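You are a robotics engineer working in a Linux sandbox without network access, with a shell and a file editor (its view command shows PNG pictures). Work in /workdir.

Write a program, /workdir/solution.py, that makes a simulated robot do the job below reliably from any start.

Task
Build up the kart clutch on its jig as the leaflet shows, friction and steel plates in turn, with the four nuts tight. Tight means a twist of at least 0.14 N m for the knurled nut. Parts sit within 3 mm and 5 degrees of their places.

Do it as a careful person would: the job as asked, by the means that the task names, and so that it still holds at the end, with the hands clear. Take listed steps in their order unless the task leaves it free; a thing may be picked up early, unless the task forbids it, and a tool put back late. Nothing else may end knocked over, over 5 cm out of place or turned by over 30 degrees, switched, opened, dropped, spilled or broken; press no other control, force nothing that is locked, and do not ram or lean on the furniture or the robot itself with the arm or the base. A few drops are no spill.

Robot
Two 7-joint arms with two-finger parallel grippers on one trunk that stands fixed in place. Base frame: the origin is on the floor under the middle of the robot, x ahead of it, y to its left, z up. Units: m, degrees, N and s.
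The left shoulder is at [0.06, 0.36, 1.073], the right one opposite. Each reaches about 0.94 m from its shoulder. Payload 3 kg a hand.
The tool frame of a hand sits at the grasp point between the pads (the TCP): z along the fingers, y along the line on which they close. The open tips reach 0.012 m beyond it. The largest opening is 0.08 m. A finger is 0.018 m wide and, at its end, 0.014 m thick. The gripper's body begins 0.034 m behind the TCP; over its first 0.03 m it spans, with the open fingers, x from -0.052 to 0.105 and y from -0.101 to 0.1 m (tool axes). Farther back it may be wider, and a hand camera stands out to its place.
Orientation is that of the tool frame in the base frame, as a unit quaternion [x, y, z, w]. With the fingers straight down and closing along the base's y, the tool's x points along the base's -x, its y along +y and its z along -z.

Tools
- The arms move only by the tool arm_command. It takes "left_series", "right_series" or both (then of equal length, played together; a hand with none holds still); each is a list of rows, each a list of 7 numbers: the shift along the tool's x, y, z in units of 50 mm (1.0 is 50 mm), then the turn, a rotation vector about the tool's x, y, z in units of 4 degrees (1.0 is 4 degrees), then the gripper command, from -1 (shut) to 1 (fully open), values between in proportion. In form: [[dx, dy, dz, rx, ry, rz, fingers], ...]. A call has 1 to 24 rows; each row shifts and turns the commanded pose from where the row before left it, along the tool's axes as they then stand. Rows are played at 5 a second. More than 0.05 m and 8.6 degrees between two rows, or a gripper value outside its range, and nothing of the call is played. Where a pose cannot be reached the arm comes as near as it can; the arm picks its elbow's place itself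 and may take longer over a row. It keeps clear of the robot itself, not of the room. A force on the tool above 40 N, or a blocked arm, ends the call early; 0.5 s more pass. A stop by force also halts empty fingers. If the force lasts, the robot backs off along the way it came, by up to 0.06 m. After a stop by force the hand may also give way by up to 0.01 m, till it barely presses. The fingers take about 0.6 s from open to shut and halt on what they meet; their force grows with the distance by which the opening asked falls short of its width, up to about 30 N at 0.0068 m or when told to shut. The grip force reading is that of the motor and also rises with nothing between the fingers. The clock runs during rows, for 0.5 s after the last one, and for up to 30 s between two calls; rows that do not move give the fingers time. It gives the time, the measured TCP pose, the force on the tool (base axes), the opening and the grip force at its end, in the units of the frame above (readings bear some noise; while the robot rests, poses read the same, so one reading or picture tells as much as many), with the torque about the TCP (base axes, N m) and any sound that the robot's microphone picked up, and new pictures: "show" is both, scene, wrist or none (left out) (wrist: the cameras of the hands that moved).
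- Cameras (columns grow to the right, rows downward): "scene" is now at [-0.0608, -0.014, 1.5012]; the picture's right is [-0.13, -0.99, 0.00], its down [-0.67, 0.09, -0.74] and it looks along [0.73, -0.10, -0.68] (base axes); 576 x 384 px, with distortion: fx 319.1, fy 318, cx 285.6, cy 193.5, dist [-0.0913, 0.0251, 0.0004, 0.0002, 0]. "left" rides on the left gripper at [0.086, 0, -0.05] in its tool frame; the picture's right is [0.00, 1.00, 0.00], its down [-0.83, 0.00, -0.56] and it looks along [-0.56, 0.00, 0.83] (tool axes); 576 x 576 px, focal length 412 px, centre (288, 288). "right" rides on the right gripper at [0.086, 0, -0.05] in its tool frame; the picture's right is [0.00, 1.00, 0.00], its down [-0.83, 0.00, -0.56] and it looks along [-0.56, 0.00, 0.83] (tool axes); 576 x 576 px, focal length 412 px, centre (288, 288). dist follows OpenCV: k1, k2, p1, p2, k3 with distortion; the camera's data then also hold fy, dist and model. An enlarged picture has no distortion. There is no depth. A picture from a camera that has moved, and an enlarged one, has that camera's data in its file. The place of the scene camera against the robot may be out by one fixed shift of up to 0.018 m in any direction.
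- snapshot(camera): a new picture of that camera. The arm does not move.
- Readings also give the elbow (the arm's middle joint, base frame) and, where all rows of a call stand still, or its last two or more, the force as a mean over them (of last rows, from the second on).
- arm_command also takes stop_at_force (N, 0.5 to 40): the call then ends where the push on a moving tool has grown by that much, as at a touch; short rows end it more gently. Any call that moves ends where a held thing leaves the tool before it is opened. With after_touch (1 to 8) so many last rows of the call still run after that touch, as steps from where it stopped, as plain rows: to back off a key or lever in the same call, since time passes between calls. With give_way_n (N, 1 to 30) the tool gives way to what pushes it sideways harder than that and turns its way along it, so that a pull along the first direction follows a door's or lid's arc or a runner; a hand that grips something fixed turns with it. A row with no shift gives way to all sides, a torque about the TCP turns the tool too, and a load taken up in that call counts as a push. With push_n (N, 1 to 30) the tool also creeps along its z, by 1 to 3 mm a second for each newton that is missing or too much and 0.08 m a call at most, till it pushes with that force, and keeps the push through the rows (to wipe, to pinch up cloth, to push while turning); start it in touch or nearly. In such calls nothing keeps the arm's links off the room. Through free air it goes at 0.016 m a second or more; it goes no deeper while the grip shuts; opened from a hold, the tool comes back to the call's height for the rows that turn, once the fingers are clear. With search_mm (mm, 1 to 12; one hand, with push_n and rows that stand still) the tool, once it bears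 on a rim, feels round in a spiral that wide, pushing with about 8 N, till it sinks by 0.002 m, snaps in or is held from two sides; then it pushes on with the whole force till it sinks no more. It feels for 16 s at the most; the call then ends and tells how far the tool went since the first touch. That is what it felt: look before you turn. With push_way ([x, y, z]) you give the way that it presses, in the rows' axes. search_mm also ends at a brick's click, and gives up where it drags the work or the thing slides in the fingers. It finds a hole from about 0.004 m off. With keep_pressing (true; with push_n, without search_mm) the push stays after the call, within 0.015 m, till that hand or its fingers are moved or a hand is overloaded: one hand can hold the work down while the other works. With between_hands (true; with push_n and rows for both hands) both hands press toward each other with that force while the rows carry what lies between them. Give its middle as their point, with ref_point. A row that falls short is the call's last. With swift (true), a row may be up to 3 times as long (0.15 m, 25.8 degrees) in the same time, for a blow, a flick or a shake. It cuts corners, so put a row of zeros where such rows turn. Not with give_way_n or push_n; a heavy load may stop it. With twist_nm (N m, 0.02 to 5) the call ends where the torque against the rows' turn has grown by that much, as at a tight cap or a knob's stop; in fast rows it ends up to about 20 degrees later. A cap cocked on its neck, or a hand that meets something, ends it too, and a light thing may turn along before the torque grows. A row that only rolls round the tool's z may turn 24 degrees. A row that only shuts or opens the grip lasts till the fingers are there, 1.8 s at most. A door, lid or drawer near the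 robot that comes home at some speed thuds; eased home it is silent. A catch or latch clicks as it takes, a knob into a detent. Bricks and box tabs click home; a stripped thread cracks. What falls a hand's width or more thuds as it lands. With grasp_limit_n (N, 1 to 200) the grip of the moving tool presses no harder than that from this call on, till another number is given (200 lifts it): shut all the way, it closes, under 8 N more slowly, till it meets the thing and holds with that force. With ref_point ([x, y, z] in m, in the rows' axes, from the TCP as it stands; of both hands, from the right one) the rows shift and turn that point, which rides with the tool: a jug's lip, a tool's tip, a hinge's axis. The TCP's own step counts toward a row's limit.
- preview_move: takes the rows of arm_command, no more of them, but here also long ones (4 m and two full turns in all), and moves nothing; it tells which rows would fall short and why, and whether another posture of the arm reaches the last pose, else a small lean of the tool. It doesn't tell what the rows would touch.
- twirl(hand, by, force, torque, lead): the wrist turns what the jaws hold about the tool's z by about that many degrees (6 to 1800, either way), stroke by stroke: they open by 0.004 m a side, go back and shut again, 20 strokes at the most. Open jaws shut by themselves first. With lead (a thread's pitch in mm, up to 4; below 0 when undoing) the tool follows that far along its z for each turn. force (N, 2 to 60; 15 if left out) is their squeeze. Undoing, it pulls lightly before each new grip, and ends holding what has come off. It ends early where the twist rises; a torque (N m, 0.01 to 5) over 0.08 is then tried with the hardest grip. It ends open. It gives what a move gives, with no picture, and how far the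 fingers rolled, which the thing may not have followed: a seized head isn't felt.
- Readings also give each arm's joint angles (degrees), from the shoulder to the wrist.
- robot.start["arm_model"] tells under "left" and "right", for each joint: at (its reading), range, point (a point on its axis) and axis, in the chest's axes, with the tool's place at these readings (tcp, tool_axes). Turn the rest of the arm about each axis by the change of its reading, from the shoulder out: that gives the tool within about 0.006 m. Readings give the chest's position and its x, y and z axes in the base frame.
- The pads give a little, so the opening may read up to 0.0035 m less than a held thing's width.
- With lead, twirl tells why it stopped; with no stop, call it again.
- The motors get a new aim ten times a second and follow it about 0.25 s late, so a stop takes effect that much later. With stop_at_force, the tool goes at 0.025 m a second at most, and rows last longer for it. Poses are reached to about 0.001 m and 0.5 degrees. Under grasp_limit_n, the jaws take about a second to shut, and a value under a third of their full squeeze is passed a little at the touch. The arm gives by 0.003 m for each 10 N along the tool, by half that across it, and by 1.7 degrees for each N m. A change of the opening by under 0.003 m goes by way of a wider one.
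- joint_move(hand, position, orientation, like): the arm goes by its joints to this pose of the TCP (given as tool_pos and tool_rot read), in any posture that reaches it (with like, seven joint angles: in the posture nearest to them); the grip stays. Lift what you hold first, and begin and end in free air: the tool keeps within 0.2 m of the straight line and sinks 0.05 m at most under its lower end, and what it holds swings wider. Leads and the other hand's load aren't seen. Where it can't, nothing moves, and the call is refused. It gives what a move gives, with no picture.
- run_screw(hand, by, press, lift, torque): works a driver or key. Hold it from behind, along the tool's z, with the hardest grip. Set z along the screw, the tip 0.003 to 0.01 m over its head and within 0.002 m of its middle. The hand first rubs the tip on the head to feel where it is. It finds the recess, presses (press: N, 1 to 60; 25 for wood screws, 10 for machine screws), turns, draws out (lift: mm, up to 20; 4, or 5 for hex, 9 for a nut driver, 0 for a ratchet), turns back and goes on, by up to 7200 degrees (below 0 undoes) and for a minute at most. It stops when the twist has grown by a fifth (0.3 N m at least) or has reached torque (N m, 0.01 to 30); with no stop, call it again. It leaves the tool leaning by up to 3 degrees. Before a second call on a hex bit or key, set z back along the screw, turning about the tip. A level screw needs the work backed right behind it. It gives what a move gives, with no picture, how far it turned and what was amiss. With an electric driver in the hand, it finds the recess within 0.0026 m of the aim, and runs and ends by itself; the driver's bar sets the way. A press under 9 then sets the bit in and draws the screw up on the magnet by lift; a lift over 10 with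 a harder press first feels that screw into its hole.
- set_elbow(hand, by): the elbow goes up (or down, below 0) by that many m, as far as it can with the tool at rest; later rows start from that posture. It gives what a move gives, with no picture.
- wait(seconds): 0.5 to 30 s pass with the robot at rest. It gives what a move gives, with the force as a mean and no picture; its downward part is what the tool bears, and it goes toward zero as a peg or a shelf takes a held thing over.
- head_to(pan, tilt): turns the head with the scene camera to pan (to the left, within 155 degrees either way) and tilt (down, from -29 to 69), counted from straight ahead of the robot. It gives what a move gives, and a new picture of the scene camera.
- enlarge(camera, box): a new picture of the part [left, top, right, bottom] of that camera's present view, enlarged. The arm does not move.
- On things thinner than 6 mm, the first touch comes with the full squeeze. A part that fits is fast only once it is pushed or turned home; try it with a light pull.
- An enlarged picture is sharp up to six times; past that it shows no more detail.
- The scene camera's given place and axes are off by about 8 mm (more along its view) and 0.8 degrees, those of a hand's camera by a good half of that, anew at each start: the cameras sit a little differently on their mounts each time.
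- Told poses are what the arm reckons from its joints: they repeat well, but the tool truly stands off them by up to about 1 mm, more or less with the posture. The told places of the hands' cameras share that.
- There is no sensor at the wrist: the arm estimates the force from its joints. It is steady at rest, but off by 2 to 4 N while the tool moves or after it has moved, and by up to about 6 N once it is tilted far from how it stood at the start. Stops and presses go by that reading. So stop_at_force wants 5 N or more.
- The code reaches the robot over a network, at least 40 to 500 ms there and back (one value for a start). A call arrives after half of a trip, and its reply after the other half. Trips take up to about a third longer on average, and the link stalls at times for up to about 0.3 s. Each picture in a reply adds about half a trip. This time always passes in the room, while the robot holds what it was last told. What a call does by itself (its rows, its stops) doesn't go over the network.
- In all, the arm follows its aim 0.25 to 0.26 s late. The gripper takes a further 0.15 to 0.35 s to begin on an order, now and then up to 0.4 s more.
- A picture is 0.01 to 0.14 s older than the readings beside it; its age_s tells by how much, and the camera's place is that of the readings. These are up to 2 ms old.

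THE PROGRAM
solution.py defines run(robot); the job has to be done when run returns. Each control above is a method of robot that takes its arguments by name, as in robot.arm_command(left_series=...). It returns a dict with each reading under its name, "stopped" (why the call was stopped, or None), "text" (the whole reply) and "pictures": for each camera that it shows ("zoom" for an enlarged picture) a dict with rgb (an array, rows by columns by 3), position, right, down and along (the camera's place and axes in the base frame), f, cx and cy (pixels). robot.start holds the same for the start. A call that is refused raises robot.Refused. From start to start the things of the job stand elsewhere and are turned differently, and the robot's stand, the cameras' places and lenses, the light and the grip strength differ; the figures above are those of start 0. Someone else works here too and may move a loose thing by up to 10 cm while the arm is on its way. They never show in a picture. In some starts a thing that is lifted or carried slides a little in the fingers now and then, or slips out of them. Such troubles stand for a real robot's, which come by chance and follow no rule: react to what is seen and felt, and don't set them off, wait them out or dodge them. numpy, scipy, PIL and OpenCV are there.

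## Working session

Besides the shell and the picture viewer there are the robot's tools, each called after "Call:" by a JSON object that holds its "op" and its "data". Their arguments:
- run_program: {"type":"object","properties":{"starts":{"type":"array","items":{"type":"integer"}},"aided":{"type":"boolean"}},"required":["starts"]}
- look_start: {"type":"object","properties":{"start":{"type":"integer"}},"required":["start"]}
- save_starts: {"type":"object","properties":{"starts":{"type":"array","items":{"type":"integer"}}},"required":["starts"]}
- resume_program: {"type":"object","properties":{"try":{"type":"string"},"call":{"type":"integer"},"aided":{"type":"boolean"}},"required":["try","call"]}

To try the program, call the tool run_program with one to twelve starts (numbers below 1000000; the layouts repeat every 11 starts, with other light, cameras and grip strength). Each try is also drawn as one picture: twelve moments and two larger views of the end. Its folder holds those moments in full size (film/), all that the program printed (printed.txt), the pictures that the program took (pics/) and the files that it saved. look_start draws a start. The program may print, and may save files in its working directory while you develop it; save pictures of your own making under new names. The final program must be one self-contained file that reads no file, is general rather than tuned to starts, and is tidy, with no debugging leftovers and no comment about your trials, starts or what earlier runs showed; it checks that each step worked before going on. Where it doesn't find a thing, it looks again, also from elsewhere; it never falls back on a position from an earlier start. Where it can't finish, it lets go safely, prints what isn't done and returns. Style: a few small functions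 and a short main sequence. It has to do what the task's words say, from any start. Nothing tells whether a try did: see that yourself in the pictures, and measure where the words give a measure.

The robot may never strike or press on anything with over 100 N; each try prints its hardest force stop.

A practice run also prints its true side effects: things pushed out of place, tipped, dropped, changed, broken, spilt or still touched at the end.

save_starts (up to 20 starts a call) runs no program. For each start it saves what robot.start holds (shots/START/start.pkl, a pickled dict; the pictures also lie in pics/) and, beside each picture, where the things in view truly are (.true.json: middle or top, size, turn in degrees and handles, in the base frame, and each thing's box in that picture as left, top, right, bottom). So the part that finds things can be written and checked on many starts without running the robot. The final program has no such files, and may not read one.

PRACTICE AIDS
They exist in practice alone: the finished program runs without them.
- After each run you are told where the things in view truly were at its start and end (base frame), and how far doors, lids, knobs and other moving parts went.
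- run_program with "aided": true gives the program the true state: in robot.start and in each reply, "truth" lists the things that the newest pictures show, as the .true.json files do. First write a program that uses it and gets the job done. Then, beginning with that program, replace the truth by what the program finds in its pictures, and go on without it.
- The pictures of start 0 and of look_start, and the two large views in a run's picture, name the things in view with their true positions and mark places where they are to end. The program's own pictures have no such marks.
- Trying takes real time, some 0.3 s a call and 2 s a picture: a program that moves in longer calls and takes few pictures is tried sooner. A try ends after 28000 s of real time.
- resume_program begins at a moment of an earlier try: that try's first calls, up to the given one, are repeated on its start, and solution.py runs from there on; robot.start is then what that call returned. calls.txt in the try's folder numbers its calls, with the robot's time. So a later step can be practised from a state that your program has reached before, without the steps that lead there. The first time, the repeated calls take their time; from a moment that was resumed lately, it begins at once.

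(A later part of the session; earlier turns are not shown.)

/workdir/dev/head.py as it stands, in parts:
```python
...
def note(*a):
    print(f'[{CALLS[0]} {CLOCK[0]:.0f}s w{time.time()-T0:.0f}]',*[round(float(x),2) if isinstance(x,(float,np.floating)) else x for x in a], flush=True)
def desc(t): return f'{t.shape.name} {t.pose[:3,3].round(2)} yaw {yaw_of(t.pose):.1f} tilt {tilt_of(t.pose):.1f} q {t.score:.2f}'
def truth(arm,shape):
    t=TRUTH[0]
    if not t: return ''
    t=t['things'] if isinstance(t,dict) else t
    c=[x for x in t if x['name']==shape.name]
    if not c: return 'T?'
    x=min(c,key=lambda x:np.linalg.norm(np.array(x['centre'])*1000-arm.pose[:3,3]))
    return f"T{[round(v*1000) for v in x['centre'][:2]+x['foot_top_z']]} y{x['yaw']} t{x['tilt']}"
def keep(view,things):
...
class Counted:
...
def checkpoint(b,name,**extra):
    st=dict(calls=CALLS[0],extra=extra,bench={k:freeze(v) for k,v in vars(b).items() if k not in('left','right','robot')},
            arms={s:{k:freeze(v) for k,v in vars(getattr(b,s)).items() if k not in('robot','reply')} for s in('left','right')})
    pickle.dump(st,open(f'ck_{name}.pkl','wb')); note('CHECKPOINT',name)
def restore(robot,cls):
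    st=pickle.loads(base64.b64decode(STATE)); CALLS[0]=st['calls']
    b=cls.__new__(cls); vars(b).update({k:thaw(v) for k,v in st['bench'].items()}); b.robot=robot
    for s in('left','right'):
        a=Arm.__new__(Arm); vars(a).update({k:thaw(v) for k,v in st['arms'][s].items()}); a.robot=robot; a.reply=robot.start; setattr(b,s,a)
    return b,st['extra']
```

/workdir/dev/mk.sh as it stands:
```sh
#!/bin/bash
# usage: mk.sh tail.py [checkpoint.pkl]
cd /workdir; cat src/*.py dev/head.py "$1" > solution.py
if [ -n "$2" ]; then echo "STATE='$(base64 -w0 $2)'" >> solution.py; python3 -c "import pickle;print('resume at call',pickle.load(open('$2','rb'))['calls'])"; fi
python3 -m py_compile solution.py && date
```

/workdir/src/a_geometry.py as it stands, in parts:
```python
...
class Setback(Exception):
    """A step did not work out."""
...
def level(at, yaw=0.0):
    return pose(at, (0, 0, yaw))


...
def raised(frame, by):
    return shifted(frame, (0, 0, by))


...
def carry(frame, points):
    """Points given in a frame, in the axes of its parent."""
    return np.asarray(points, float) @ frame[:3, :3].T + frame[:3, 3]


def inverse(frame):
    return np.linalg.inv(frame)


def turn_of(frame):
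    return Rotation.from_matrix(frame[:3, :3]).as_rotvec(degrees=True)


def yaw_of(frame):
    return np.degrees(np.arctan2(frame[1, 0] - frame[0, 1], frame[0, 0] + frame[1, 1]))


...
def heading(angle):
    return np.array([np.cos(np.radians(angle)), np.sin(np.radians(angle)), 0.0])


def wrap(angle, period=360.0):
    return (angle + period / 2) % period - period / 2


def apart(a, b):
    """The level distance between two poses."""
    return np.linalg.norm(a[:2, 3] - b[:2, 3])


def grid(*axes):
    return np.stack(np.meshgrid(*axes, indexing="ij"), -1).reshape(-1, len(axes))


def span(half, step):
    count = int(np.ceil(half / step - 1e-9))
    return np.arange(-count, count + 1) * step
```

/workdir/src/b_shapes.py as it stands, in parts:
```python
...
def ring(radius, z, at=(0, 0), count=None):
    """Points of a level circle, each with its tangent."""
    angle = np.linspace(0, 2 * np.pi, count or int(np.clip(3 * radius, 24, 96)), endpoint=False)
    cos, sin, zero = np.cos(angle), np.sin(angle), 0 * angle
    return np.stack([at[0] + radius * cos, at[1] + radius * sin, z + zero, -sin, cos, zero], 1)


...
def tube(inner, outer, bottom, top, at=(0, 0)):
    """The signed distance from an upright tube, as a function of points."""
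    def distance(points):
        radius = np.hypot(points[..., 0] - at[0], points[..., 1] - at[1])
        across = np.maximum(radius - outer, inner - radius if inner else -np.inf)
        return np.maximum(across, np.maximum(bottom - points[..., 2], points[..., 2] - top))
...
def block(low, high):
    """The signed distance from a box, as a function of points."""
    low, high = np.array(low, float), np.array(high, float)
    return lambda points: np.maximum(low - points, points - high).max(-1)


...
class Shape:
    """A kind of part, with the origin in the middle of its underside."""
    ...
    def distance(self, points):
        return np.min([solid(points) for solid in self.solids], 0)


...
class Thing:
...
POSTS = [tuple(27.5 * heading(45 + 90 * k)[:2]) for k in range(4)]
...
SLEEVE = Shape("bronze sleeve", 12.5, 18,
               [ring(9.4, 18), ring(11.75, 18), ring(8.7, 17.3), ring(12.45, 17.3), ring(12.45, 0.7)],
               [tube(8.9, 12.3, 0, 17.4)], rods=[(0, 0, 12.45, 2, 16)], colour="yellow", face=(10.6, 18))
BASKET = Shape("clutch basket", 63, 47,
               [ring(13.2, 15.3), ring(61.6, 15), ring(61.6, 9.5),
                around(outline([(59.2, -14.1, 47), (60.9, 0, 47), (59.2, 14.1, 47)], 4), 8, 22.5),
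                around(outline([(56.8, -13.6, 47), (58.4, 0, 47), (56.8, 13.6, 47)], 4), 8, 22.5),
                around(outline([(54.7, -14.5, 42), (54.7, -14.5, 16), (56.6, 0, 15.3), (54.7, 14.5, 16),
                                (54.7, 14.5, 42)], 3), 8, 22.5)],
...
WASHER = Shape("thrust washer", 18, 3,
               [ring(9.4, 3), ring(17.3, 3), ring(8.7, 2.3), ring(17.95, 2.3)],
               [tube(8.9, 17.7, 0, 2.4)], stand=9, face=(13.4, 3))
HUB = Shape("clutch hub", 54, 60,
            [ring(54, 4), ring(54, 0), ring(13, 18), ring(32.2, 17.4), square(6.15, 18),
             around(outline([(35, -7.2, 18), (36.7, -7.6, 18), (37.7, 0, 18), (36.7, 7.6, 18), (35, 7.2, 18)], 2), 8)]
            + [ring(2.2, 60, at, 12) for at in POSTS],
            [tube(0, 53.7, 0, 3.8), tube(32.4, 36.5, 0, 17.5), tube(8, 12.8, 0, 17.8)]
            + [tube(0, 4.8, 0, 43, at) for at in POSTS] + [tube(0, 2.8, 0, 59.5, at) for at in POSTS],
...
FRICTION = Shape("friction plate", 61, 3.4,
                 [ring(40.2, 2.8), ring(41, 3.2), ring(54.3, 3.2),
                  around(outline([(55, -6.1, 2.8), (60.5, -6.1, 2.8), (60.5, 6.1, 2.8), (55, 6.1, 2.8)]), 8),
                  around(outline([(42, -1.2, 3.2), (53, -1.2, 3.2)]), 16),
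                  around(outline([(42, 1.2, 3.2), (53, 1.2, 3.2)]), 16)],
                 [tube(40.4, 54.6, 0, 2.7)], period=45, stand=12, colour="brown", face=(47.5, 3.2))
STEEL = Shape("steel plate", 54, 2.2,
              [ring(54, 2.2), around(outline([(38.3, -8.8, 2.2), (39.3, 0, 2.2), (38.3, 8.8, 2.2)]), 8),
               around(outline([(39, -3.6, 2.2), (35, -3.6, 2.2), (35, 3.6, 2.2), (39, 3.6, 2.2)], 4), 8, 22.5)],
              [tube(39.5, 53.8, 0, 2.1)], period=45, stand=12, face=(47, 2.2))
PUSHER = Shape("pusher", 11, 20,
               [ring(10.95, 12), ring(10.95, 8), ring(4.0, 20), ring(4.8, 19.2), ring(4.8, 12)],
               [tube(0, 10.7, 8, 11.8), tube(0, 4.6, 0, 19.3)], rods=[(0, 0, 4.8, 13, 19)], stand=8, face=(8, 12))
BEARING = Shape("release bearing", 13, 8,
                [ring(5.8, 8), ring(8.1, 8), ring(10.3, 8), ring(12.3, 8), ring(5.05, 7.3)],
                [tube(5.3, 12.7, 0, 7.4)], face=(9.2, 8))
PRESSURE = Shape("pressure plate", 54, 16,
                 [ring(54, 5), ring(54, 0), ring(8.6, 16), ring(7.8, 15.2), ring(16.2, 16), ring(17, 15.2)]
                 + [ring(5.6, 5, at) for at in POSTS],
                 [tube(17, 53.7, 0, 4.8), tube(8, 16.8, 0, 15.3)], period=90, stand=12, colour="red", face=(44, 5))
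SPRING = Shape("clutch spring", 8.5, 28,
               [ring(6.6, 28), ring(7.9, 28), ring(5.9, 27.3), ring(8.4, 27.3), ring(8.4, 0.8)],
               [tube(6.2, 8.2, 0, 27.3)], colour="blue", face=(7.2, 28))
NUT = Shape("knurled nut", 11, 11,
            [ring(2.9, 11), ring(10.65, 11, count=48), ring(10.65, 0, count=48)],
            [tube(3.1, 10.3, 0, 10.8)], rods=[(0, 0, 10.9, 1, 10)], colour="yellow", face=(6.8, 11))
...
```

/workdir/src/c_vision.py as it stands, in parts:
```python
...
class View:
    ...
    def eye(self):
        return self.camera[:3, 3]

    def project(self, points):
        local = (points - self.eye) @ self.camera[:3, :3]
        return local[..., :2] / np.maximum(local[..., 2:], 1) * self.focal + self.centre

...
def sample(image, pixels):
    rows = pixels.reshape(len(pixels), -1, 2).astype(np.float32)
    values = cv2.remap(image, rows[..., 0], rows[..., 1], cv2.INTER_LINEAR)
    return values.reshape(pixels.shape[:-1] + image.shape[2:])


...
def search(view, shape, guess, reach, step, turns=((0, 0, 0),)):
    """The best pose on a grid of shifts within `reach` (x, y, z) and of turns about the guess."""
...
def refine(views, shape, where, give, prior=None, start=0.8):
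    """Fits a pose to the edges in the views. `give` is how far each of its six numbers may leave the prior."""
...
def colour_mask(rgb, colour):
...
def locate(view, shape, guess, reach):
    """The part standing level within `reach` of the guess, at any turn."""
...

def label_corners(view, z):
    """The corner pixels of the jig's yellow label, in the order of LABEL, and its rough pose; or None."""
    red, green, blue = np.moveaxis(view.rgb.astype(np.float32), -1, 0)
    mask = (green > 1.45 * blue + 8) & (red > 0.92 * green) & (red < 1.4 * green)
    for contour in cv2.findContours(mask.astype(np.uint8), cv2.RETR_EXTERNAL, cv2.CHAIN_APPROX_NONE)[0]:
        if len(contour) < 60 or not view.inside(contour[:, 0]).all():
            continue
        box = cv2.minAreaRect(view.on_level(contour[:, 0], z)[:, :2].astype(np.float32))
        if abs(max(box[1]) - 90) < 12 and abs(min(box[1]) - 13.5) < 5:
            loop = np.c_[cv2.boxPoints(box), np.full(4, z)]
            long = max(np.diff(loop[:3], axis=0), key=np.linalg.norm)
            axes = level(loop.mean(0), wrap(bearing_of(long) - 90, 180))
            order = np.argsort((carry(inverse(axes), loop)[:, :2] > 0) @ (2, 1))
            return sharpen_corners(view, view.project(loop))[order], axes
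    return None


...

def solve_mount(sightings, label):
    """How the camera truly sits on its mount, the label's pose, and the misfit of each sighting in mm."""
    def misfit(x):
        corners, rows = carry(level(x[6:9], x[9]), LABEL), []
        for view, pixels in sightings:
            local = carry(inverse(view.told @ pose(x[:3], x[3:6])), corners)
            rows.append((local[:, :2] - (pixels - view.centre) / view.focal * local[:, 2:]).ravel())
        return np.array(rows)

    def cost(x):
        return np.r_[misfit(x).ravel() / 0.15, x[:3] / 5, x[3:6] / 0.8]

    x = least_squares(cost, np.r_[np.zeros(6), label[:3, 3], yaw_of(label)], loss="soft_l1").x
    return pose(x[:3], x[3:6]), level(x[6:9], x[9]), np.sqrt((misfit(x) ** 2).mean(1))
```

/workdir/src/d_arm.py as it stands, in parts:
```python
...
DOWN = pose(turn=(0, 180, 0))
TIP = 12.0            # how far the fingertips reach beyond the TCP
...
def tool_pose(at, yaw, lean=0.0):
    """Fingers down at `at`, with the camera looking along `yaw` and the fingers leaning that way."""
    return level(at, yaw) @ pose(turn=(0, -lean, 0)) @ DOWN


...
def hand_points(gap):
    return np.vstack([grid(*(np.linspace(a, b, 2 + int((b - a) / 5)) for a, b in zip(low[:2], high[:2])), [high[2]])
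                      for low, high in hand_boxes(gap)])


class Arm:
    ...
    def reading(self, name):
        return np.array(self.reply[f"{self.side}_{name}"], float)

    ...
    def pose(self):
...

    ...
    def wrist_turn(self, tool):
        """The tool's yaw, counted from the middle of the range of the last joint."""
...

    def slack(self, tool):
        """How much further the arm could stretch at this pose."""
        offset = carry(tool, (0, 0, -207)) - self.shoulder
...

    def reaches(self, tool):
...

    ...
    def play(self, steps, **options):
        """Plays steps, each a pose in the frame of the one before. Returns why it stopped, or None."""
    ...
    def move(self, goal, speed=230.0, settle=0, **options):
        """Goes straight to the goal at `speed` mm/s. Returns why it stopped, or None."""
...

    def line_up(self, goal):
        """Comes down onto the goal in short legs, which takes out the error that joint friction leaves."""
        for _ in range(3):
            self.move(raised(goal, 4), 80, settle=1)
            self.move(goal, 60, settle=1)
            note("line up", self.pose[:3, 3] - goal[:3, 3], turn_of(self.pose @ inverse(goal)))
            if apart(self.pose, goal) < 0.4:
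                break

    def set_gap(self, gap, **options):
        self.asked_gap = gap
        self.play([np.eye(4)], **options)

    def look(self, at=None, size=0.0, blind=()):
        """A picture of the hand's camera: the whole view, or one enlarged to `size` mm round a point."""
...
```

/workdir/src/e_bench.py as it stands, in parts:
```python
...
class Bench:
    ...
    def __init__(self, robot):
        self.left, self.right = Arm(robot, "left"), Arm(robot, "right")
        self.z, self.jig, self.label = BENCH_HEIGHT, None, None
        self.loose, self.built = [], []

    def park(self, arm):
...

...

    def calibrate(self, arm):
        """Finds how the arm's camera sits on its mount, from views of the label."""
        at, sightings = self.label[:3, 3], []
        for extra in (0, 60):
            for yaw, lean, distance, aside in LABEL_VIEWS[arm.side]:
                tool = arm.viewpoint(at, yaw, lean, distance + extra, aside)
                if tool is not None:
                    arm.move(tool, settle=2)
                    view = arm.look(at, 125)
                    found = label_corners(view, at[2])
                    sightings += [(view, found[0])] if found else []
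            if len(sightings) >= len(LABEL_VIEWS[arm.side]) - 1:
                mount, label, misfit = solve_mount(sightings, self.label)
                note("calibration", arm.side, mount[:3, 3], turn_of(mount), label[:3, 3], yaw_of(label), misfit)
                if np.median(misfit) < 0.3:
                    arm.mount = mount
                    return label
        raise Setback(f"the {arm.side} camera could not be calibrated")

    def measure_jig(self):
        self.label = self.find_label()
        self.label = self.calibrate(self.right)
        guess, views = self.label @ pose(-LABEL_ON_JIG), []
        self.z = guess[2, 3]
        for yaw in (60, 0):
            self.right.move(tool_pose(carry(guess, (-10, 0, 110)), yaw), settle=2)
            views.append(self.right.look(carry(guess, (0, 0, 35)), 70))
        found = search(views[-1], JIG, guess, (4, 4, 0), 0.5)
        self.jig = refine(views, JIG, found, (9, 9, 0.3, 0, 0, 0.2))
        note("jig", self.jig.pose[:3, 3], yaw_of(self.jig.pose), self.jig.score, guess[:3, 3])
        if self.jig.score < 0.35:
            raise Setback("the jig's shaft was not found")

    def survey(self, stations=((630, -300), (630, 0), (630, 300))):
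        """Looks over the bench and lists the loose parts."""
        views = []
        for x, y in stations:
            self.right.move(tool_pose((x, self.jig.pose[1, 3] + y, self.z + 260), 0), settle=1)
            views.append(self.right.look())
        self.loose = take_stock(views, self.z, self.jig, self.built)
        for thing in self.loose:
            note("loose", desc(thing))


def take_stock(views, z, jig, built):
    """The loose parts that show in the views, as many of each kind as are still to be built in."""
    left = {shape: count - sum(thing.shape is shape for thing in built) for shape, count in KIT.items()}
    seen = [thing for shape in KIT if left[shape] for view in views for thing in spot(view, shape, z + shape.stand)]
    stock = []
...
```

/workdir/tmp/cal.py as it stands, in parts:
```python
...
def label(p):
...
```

View /workdir/tmp/a.png

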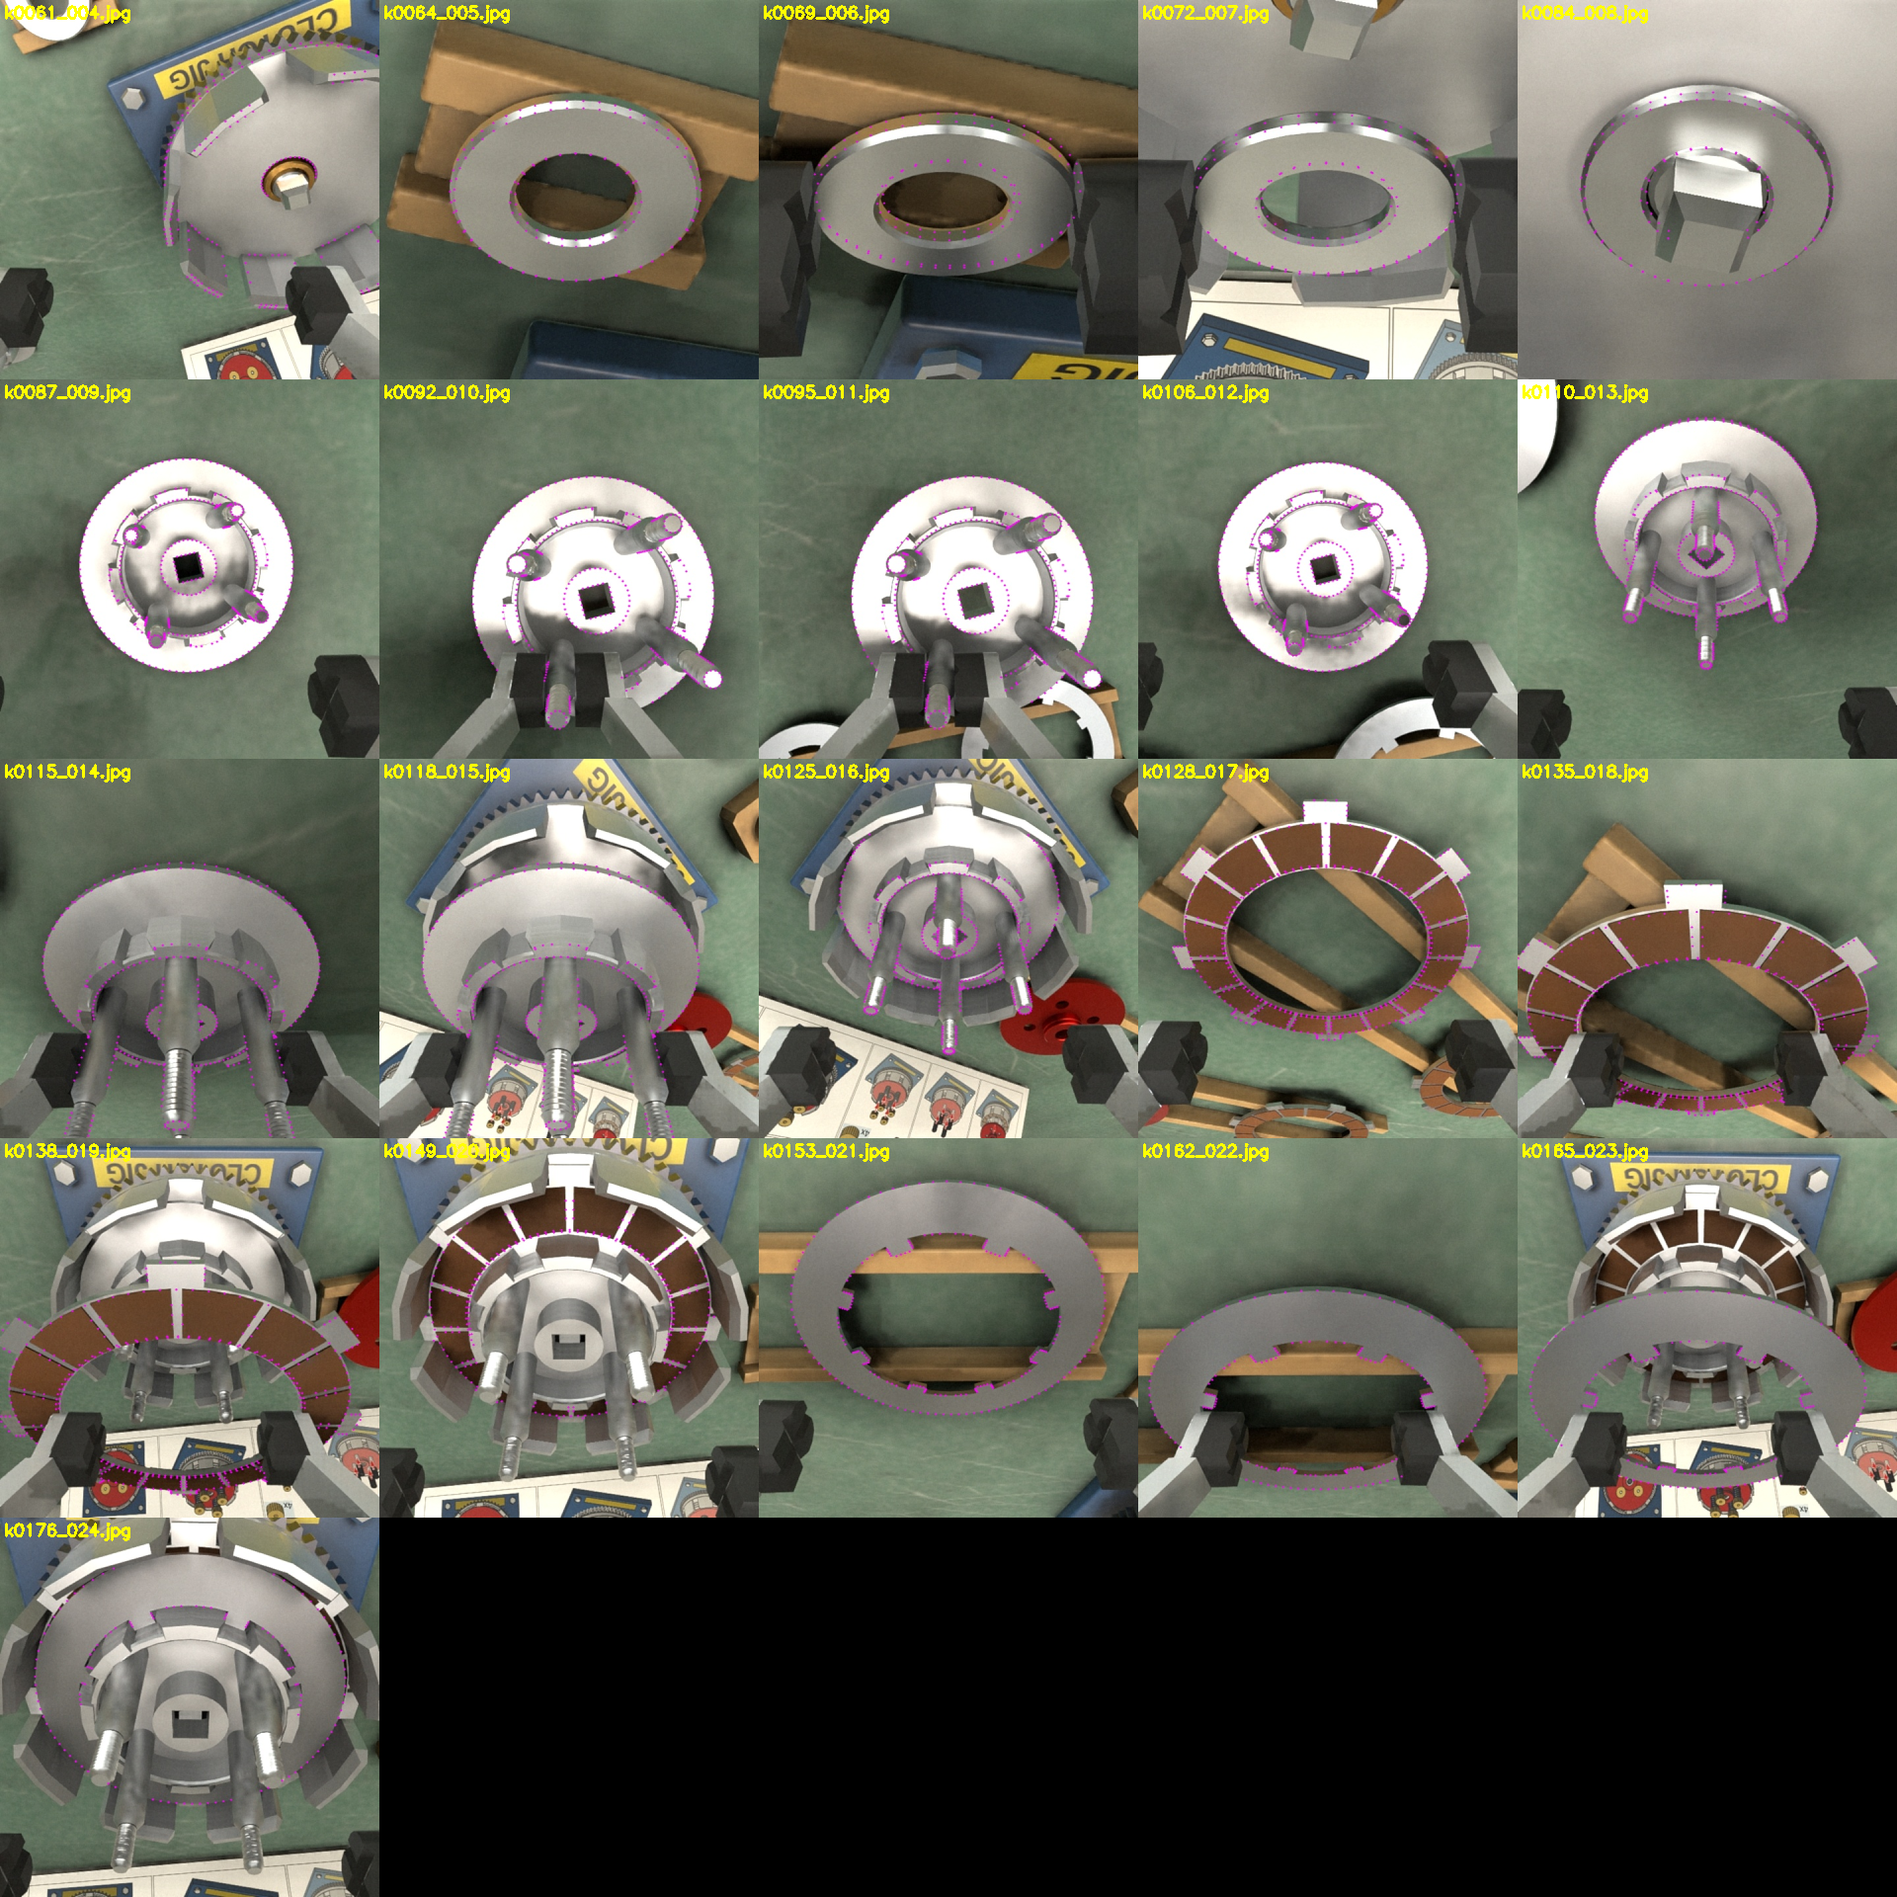

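```bash
cd /workdir && python3 - <<'E'
s=open('src/b_shapes.py').read()
s=s.replace("[ring(9.4, 3), ring(17.3, 3), ring(8.7, 2.3), ring(17.95, 2.3)],\n               [tube(8.9, 17.7, 0, 2.4)]","[ring(9.4, 3), ring(17.3, 3), ring(8.7, 2.3), ring(17.95, 2.3), ring(8.7, 0.5), ring(17.95, 0.5)],\n               [tube(8.9, 17.7, 0.7, 2.4)]")
s=s.replace('''
KIT = {''','''RAILS = Shape("rails", 80, 12, [], [block((-75, y - 4, 0), (75, y + 4, 12)) for y in (-30, 30)])
STAND = Shape("stand", 25, 16, [], [tube(0, 25, 0, 16)])

KIT = {''')
open('src/b_shapes.py','w').write(s)

s=open('src/c_vision.py').read()
s=s.replace('''def label_corners''','''def rails_under(view, plate):
    """The wooden rails on which a plate lies."""
    bars = grid(span(66, 2), (-30, 30), [0])
    frames = [level(plate.pose[:3, 3], yaw) for yaw in range(0, 180, 2)]
    bare = [colour_mask(sample(view.rgb, view.project(carry(frame, bars))), "bench").mean() for frame in frames]
    return Thing(RAILS, raised(frames[np.argmin(bare)], -RAILS.height))


def label_corners''')
s=s.replace('''def solve_mount(sightings, label):
    """How the camera truly sits on its mount, the label's pose, and the misfit of each sighting in mm."""''','''def solve_mount(sightings, label, doubt):
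    """How the camera truly sits on its mount, the label's pose (known to `doubt` mm) and each sighting's misfit."""''')
s=s.replace("x[:3] / 5, x[3:6] / 0.8]","x[:3] / 5, x[3:6] / 0.8, (x[6:9] - label[:3, 3]) / doubt]")
open('src/c_vision.py','w').write(s)

s=open('src/d_arm.py').read()
a=s.index("    def line_up"); b=s.index("    def set_gap")
s=s[:a]+'''    def line_up(self, goal):
        """Comes gently to the goal, again from a little higher if the tool ends beside it."""
        for _ in range(3):
            stopped = self.move(goal, settle=2, stop_at_force=7)
            note("line up", bool(stopped), self.pose[:3, 3] - goal[:3, 3], turn_of(self.pose @ inverse(goal)), self.reading("elbow") * 1000, self.slack(goal))
            if stopped or apart(self.pose, goal) < 0.7:
                return stopped
            self.move(raised(goal, 4), 60)
        return None

'''+s[b:]
open('src/d_arm.py','w').write(s)

s=open('src/e_bench.py').read()
s=s.replace("def calibrate(self, arm):","def calibrate(self, arm, doubt):").replace("solve_mount(sightings, self.label)","solve_mount(sightings, self.label, doubt)").replace("self.calibrate(self.right)","self.calibrate(self.right, 30)")
s=s.replace("self.loose, self.built = [], []","self.loose, self.built, self.stands = [], [], []")
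s=s.replace('''        for thing in self.loose:
            note("loose", desc(thing))
''','''        for thing in self.loose:
            note("loose", desc(thing))
            if thing.shape.stand and all(apart(thing.pose, stand.pose) > 20 for stand in self.stands):
                view = min(views, key=lambda view: apart(view.camera, thing.pose))
                small = Thing(STAND, level((*thing.pose[:2, 3], self.z)))
                self.stands.append(rails_under(view, thing) if thing.shape.radius > 50 else small)
                note("stand", desc(self.stands[-1]))
''')
open('src/e_bench.py','w').write(s)
E
cat > src/f_handling.py <<'E'
# ---------------------------------------------------------------- taking and placing

@dataclass
class Grip:
    """How a kind of part is held. Heights count from its underside."""
    width: float         # the opening of the fingers on it
    tip: float           # the height of the fingertips
    middle: float        # the height of the middle of the contact
    yaw: float = 0.0     # the tool's yaw against the part's
    at: tuple = (0, 0)   # where on the part, seen from above
    room: float = 12.0   # how much wider the fingers stand before they grip; below 0 for a grip from inside

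    def tool(self, lean):
        """The tool's pose in the part's frame."""
        cos, sin, _ = heading(lean)
        rise = self.tip + TIP * cos + 9 * abs(sin)
        return level((*self.at, 0), self.yaw) @ tool_pose(((self.middle - rise) * sin / cos, 0, rise), 0, lean)


GRIPS = {SLEEVE: Grip(25, 5, 12), BASKET: Grip(5, 27, 37, yaw=22.5, at=58.8 * heading(-67.5)[:2], room=16),
         WASHER: Grip(36, -1, 1.5), HUB: Grip(65, 25, 34, yaw=45), FRICTION: Grip(54.5, -2, 1.5, room=-12),
         STEEL: Grip(52, -2, 1, room=-13), PUSHER: Grip(9.6, 13, 17), BEARING: Grip(26, 1.5, 5),
         PRESSURE: Grip(34, 6.5, 12), SPRING: Grip(17, 14, 21, room=9), NUT: Grip(22, 5, 8, room=9)}
BY_A_POST = [Grip(10, 25, 35, yaw=yaw, at=POSTS[0], room=9) for yaw in (15, 45, 75)]


@dataclass
class Plan:
    """How a part is to be moved: from which pose, to which, and with what grip."""
    arm: Arm
    thing: Thing
    grip: Grip
    lean: float
    start: np.ndarray
    end: np.ndarray
    merit: float


def clearance(points, things):
    near = [thing for thing in things if np.linalg.norm(points[:, :2] - thing.pose[:2, 3], axis=1).min() < thing.shape.radius + 10]
    return min([thing.distance(points).min() for thing in near], default=10.0)


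class Fitter(Bench):
    def safe_height(self):
        return max(thing.pose[2, 3] + thing.shape.height for thing in self.loose + self.built + [self.jig]) + 10

    def travel(self, arm, goal, below=TIP, **options):
        """Goes to the goal over the top of everything. `below` is how far the hand or its load reaches under the TCP."""
        high, here = self.safe_height() + below, arm.pose
        if high > here[2, 3] + 3:
            arm.move(raised(here, high - here[2, 3]), 150)
        if high > goal[2, 3] + 3:
            arm.move(raised(goal, high - goal[2, 3]))
        arm.move(goal, **options)

    def best_turn(self, arm, thing, where, grip, lean):
        """Of the poses at which the part looks the same, the one best gripped, with its merit; None if there is none."""
        hard = [other for other in self.loose + self.built + [self.jig] if other is not thing]
        soft = [stand for stand in self.stands if stand.shape is RAILS or apart(stand.pose, where) > 20]
        hand, options = hand_points(grip.width + max(grip.room, 0)), []
        for yaw in np.arange(0, 360, thing.shape.period or 15):
            turned = where @ level((0, 0, 0), yaw)
            tool = turned @ grip.tool(lean)
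            points = carry(raised(tool, 2), hand)
            if arm.reaches(tool) and points[hand[:, 2] < -25, 2].min() > self.z + 15:
                room = clearance(points, hard)
                comfort = min(arm.slack(tool), 20) / 6 - abs(arm.wrist_turn(tool) - 47 * arm.sign) / 120
                options += [(min(room, 6) + min(clearance(points, soft), 3) + comfort, turned)] if room > 1 else []
        return max(options, key=lambda option: option[0], default=None)

    def plan(self, arms, thing, grips, end, leans):
        plans = []
        for arm, grip, lean in itertools.product(arms, grips, leans):
            take = self.best_turn(arm, thing, thing.pose, grip, lean)
            put = take and self.best_turn(arm, thing, end, grip, lean)
            if put:
                plans.append(Plan(arm, thing, grip, lean, take[1], put[1], take[0] + put[0] - abs(lean) / 5))
        best = max(plans, key=lambda plan: plan.merit, default=None)
        if best:
            note("plan", thing.shape.name, best.arm.side, "lean", best.lean, "merit", best.merit, "yaws", *[yaw_of(w @ best.grip.tool(0) @ DOWN) for w in (best.start, best.end)])
        return best

    def inspect(self, arm, shape, guess, reach, blind=()):
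        view = arm.look(carry(guess, (0, 0, shape.height / 2)), 2.3 * shape.radius + 2 * reach + shape.height / 2, blind)
        found = locate(view, shape, guess, reach)
        turn = wrap(yaw_of(found.pose) - yaw_of(guess), shape.period or 1e-9)
        found.pose = level(found.pose[:3, 3], yaw_of(guess) + turn)
        keep(view, [found])
        return found

    def pick(self, plan):
        arm, shape, grip = plan.arm, plan.thing.shape, plan.grip
        arm.asked_gap = min(2 * shape.radius + 25, 80)
        self.travel(arm, raised(plan.start @ grip.tool(plan.lean), shape.height - grip.tip + 30), settle=2)
        found = self.inspect(arm, shape, plan.start, 6)
        note("hover", desc(found), found.pose[:3, 3] - plan.start[:3, 3], truth(arm, shape))
        if found.score < 0.3:
            raise Setback("not seen")
        tool = found.pose @ grip.tool(plan.lean)
        arm.asked_gap = grip.width + grip.room
        arm.line_up(raised(tool, shape.height - grip.tip + 3))
        stopped = arm.move(tool, settle=1, stop_at_force=6)
        note("down", bool(stopped), arm.pose[:3, 3] - tool[:3, 3], arm.force)
        arm.set_gap(0 if grip.room > 0 else 80)
        note("shut", arm.gap, arm.reading("gripper_force"), arm.pose[:3, 3] - tool[:3, 3], arm.force)
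        held = inverse(arm.pose) @ found.pose
        held[1, 3] = inverse(grip.tool(plan.lean))[1, 3]
        self.loose.remove(plan.thing)
        return held

    def over_seat(self, plan, held):
        arm, shape = plan.arm, plan.thing.shape
        tool = plan.end @ inverse(held)
        self.travel(arm, raised(tool, self.safe_height() - plan.end[2, 3]), below=tool[2, 3] - plan.end[2, 3], settle=2)
        note("carried", arm.gap, arm.force, arm.reply["stopped"])
        guess = arm.pose @ held
        view = arm.look(carry(guess, (0, 0, shape.height / 2)), 2.3 * shape.radius + 8 + shape.height / 2)
        found = search(view, shape, guess, (0.6, 0.6, 6), 0.3)
        seen = refine([view], shape, found, (0.4, 0.4, 2.5, 1.5, 1.5, 2 * bool(shape.period)), prior=guess, start=0.6)
        keep(view, [seen])
        note("over seat", desc(seen), seen.pose[:3, 3] - guess[:3, 3], turn_of(seen.pose @ inverse(guess)), truth(arm, shape))
        return inverse(arm.pose) @ seen.pose

    def lower(self, plan, held, entry):
        arm, tool = plan.arm, plan.end @ inverse(held)
        arm.line_up(raised(tool, entry + 2))
        stopped = arm.move(raised(tool, -0.5), settle=2, stop_at_force=6)
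        note("lowered", bool(stopped), arm.pose[:3, 3] - tool[:3, 3], arm.force)
        if 0.8 < arm.pose[2, 3] - tool[2, 3] < 4:
            arm.move(tool, 20, settle=2)
            note("pressed", arm.pose[:3, 3] - tool[:3, 3], arm.force)
        return arm.pose[2, 3] - tool[2, 3]

    def let_go(self, plan, seat):
        arm, shape = plan.arm, plan.thing.shape
        arm.set_gap(plan.grip.width + plan.grip.room)
        arm.move(raised(arm.pose, 45), 120)
        arm.asked_gap = 80
        arm.play([np.eye(4)] * 2)
        view = arm.look(carry(seat, (0, 0, shape.height / 2)), 2.3 * shape.radius + 12 + shape.height / 2, self.built + [self.jig])
        found = search(view, shape, seat, (0.6, 0.6, 4), 0.3)
        found = refine([view], shape, found, (0.5, 0.5, 2, 1, 1, 3 * bool(shape.period)), prior=seat, start=0.8)
        keep(view, [found])
        note("placed", desc(found), found.pose[:3, 3] - seat[:3, 3], truth(arm, shape))
        return found


E
cat > dev/t1.py <<'E'
def nearest(b,shape): return min([t for t in b.loose if t.shape is shape],key=lambda t:np.linalg.norm(t.pose[:2,3]-b.right.shoulder[:2]))
def fit(b,shape,z,entry,yaw=0,seat=None,name=None,at=(0,0)):
    end=b.jig.pose@level((*at,z),yaw)
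    p=b.plan([b.right],nearest(b,shape),[GRIPS[shape]],end,(0,4,7,10,14,18))
    held=b.over_seat(p,b.pick(p))
    d=b.lower(p,held,entry-z)
    if d>4: raise Setback('stuck')
    b.built.append(b.let_go(p,raised(p.end,(seat or z)-z)))
    checkpoint(b,name or shape.name.split()[-1])
def relay(b,thing,grips,spot,leans):
    p=b.plan([b.left,b.right],thing,grips,spot,leans)
    if p.arm is b.left: b.park(b.right)
    held=b.over_seat(p,b.pick(p))
    d=b.lower(p,held,3)
    b.loose.append(b.let_go(p,p.end))
    if p.arm is b.left: b.park(b.left)
def run(robot):
    robot=Counted(robot)
    b,_=restore(robot,Fitter); b.stands=[]
    b.right.move(raised(b.right.pose,100)); b.survey()
    rails=min([s for s in b.stands],key=lambda s:apart(s.pose,nearest(b,FRICTION).pose)); slot=raised(rails.pose,12)
    by=lambda: wrap(yaw_of(b.built[1].pose),45)
    fit(b,FRICTION,63.5,69,yaw=by(),seat=47,name='f1')
    fit(b,STEEL,63.5,69,seat=50.3,name='s1')
    b.park(b.right); b.calibrate(b.left,1.0)
    L=(0,7,14,21,28,35,-7,-14,-21,-28,-35)
    relay(b,nearest(b,FRICTION),[GRIPS[FRICTION]],slot,L)
    fit(b,FRICTION,63.5,69,yaw=by(),seat=52.5,name='f2')
    fit(b,STEEL,63.5,69,seat=55.8,name='s2')
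    relay(b,nearest(b,FRICTION),[GRIPS[FRICTION]],slot,L)
    fit(b,FRICTION,63.5,69,yaw=by(),seat=58,name='f3')
    fit(b,PUSHER,53,61); fit(b,BEARING,65,73)
    relay(b,nearest(b,PRESSURE),[GRIPS[PRESSURE]],slot,L); checkpoint(b,'pnear')
    fit(b,PRESSURE,61.5,88)
    for k,at in enumerate(POSTS): fit(b,SPRING,66.5,88,at=at,name=f'sp{k}')
E
dev/mk.sh dev/t1.py runs/012_start0/ck_hub.pkl
```

```text
resume at call 125
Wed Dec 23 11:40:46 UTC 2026
```

Call:
{"op": "resume_program", "data": {"try": "012_start0", "call": 125, "aided": true}}

```text
start 0: the program crashed; ended at 496 s after 169 calls; force stops 0; side effects: none; picture: runs/013_start0/film.png
truly, at the start (base frame, m): bronze sleeve middle [0.738, -0.082, 0.749], turned -93.0 degrees; clutch basket middle [0.856, -0.331, 0.763], turned -112.0 degrees; thrust washer middle [0.723, -0.243, 0.75], turned -93.0 degrees; clutch hub middle [0.95, -0.494, 0.77], turned -79.0 degrees; friction plate middle [0.659, 0.035, 0.754], turned -95.0 degrees; steel plate middle [0.688, -0.361, 0.753], turned -80.0 degrees; friction plate middle [0.672, 0.195, 0.754], turned -95.0 degrees; steel plate middle [0.715, -0.519, 0.753], turned -80.0 degrees; friction plate middle [0.83, 0.15, 0.754], turned -79.0 degrees; pusher middle [0.724, -0.129, 0.758], turned -91.0 degrees; release bearing middle [0.717, -0.178, 0.744], turned -101.0 degrees; pressure plate middle [0.862, -0.007, 0.76], turned -79.0 degrees; clutch spring middle [0.667, -0.059, 0.754], turned -96.0 degrees; clutch spring middle [0.68, -0.131, 0.754], turned -96.0 degrees; clutch spring middle [0.655, -0.199, 0.754], turned -80.0 degrees; clutch spring middle [0.656, -0.252, 0.754], turned -100.0 degrees
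truly, at the end (base frame, m): clutch basket middle [0.834, -0.17, 0.785], turned -90.0 degrees; clutch hub middle [0.835, -0.171, 0.813], turned 0.0 degrees; friction plate middle [0.835, -0.17, 0.789], turned -90.0 degrees; steel plate middle [0.835, -0.17, 0.791], turned -90.0 degrees; friction plate middle [0.835, -0.17, 0.794], turned -90.0 degrees; steel plate middle [0.835, -0.171, 0.797], turned -90.0 degrees; friction plate middle [0.835, -0.17, 0.8], turned -90.0 degrees; pusher middle [0.835, -0.17, 0.803], turned -106.0 degrees; release bearing middle [0.835, -0.17, 0.809], turned -146.0 degrees; pressure plate middle [0.862, -0.007, 0.76], turned -79.0 degrees; clutch spring middle [0.667, -0.059, 0.754], turned -96.0 degrees; clutch spring middle [0.68, -0.131, 0.754], turned -96.0 degrees; clutch spring middle [0.655, -0.199, 0.754], turned -80.0 degrees; clutch spring middle [0.656, -0.252, 0.754], turned -100.0 degrees; knurled nut middle [0.592, -0.105, 0.745], turned -85.0 degrees; knurled nut middle [0.638, -0.13, 0.745], turned -97.0 degrees
7 -0.15 -0.05] [ 354.  -330.  1213.1] 104.45
[265 457s w488] down False [ 0.11 -0.09 -0.37] [-0.8  1.   0.5]
[266 458s w490] shut 8.6 30.0 [ 0.11 -0.09 -0.17] [-0.5  1.1  1. ]
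[268 462s w496] carried 8.6 [-0.5  0.2  0.3] None
[269 462s w497] over seat pusher [ 834.63 -171.01  852.62] yaw 0.0 tilt 0.3 q 0.57 [-0.01 -0.1   0.15] [ 0.13 -0.11 -0.  ] T[834, -172, 853, 873] y-106.0 t1
[270 465s w502] line up False [0.04 0.88 0.72] [-0.25 -0.19  0.03] [ 377. -313. 1136.] 14.66
[272 467s w504] line up False [-0.46  0.28  0.52] [-0.13  0.27  0.03] [ 377.1 -313.1 1134.9] 14.66
[273 468s w507] lowered True [-0.46  0.08 -0.18] [-0.4 -0.5  2.6]
[277 472s w513] placed pusher [ 834.78 -169.99  792.46] yaw 0.0 tilt 0.3 q 0.72 [-0.33 -0.07 -0.64] T[834, -170, 793, 813] y-106.0 t0
[277 472s w513] CHECKPOINT pusher
[277 472s w514] plan release bearing right lean 7 merit 22.12 yaws 45.0 0.01
[280 477s w518] hover release bearing [ 717.64 -177.94  739.97] yaw 45.0 tilt 0.0 q 0.76 [ 0.39  0.1  -0.  ] T[717, -178, 740, 748] y-101.0 t0
[281 479s w520] line up False [-0.42 -0.24  0.02] [ 0.06  0.08 -0.24] [ 355.  -374.2 1212.1] 128.82
[282 480s w521] down False [-0.32 -0.14 -0.48] [0.5 0.8 2.5]
[283 482s w522] shut 24.5 29.3 [-0.32 -0.24  0.52] [-0.1  1.3  1.8]
[285 486s w527] carried 24.5 [-0.3  0.6  0.9] None
[286 486s w528] over seat release bearing [ 834.95 -170.22  850.77] yaw -0.2 tilt 1.1 q 0.73 [ 0.04 -0.09 -2.4 ] [-1.03  0.45  0.  ] T[835, -170, 850, 859] y-146.0 t1
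[287 489s w532] line up False [ 0.82 -0.07 -0.12] [-0.06  0.15  0.25] [ 372.8 -317.9 1156.1] 28.16
[289 491s w535] line up False [-0.18 -0.07 -0.32] [-0.03 -0.3  -0.22] [ 371.8 -318.  1158.9] 28.16
[290 492s w538] lowered False [ 0.22  0.73 -0.02] [-0.6  0.2  0.5]
[294 496s w545] placed release bearing [ 835.35 -169.98  805.  ] yaw 0.0 tilt 0.4 q 0.78 [ 0.24 -0.05 -0.1 ] T[835, -170, 805, 813] y-146.0 t0
[294 496s w545] CHECKPOINT bearing
Traceback (most recent call last):
  File "solution.py", line 971, in run
    relay(b,nearest(b,PRESSURE),[GRIPS[PRESSURE]],slot,L); checkpoint(b,'pnear')
    ~~~~~^^^^^^^^^^^^^^^^^^^^^^^^^^^^^^^^^^^^^^^^^^^^^^^^
  File "solution.py", line 950, in relay
    if p.arm is b.left: b.park(b.right)
       ^^^^^
AttributeError: 'NoneType' object has no attribute 'arm'
```

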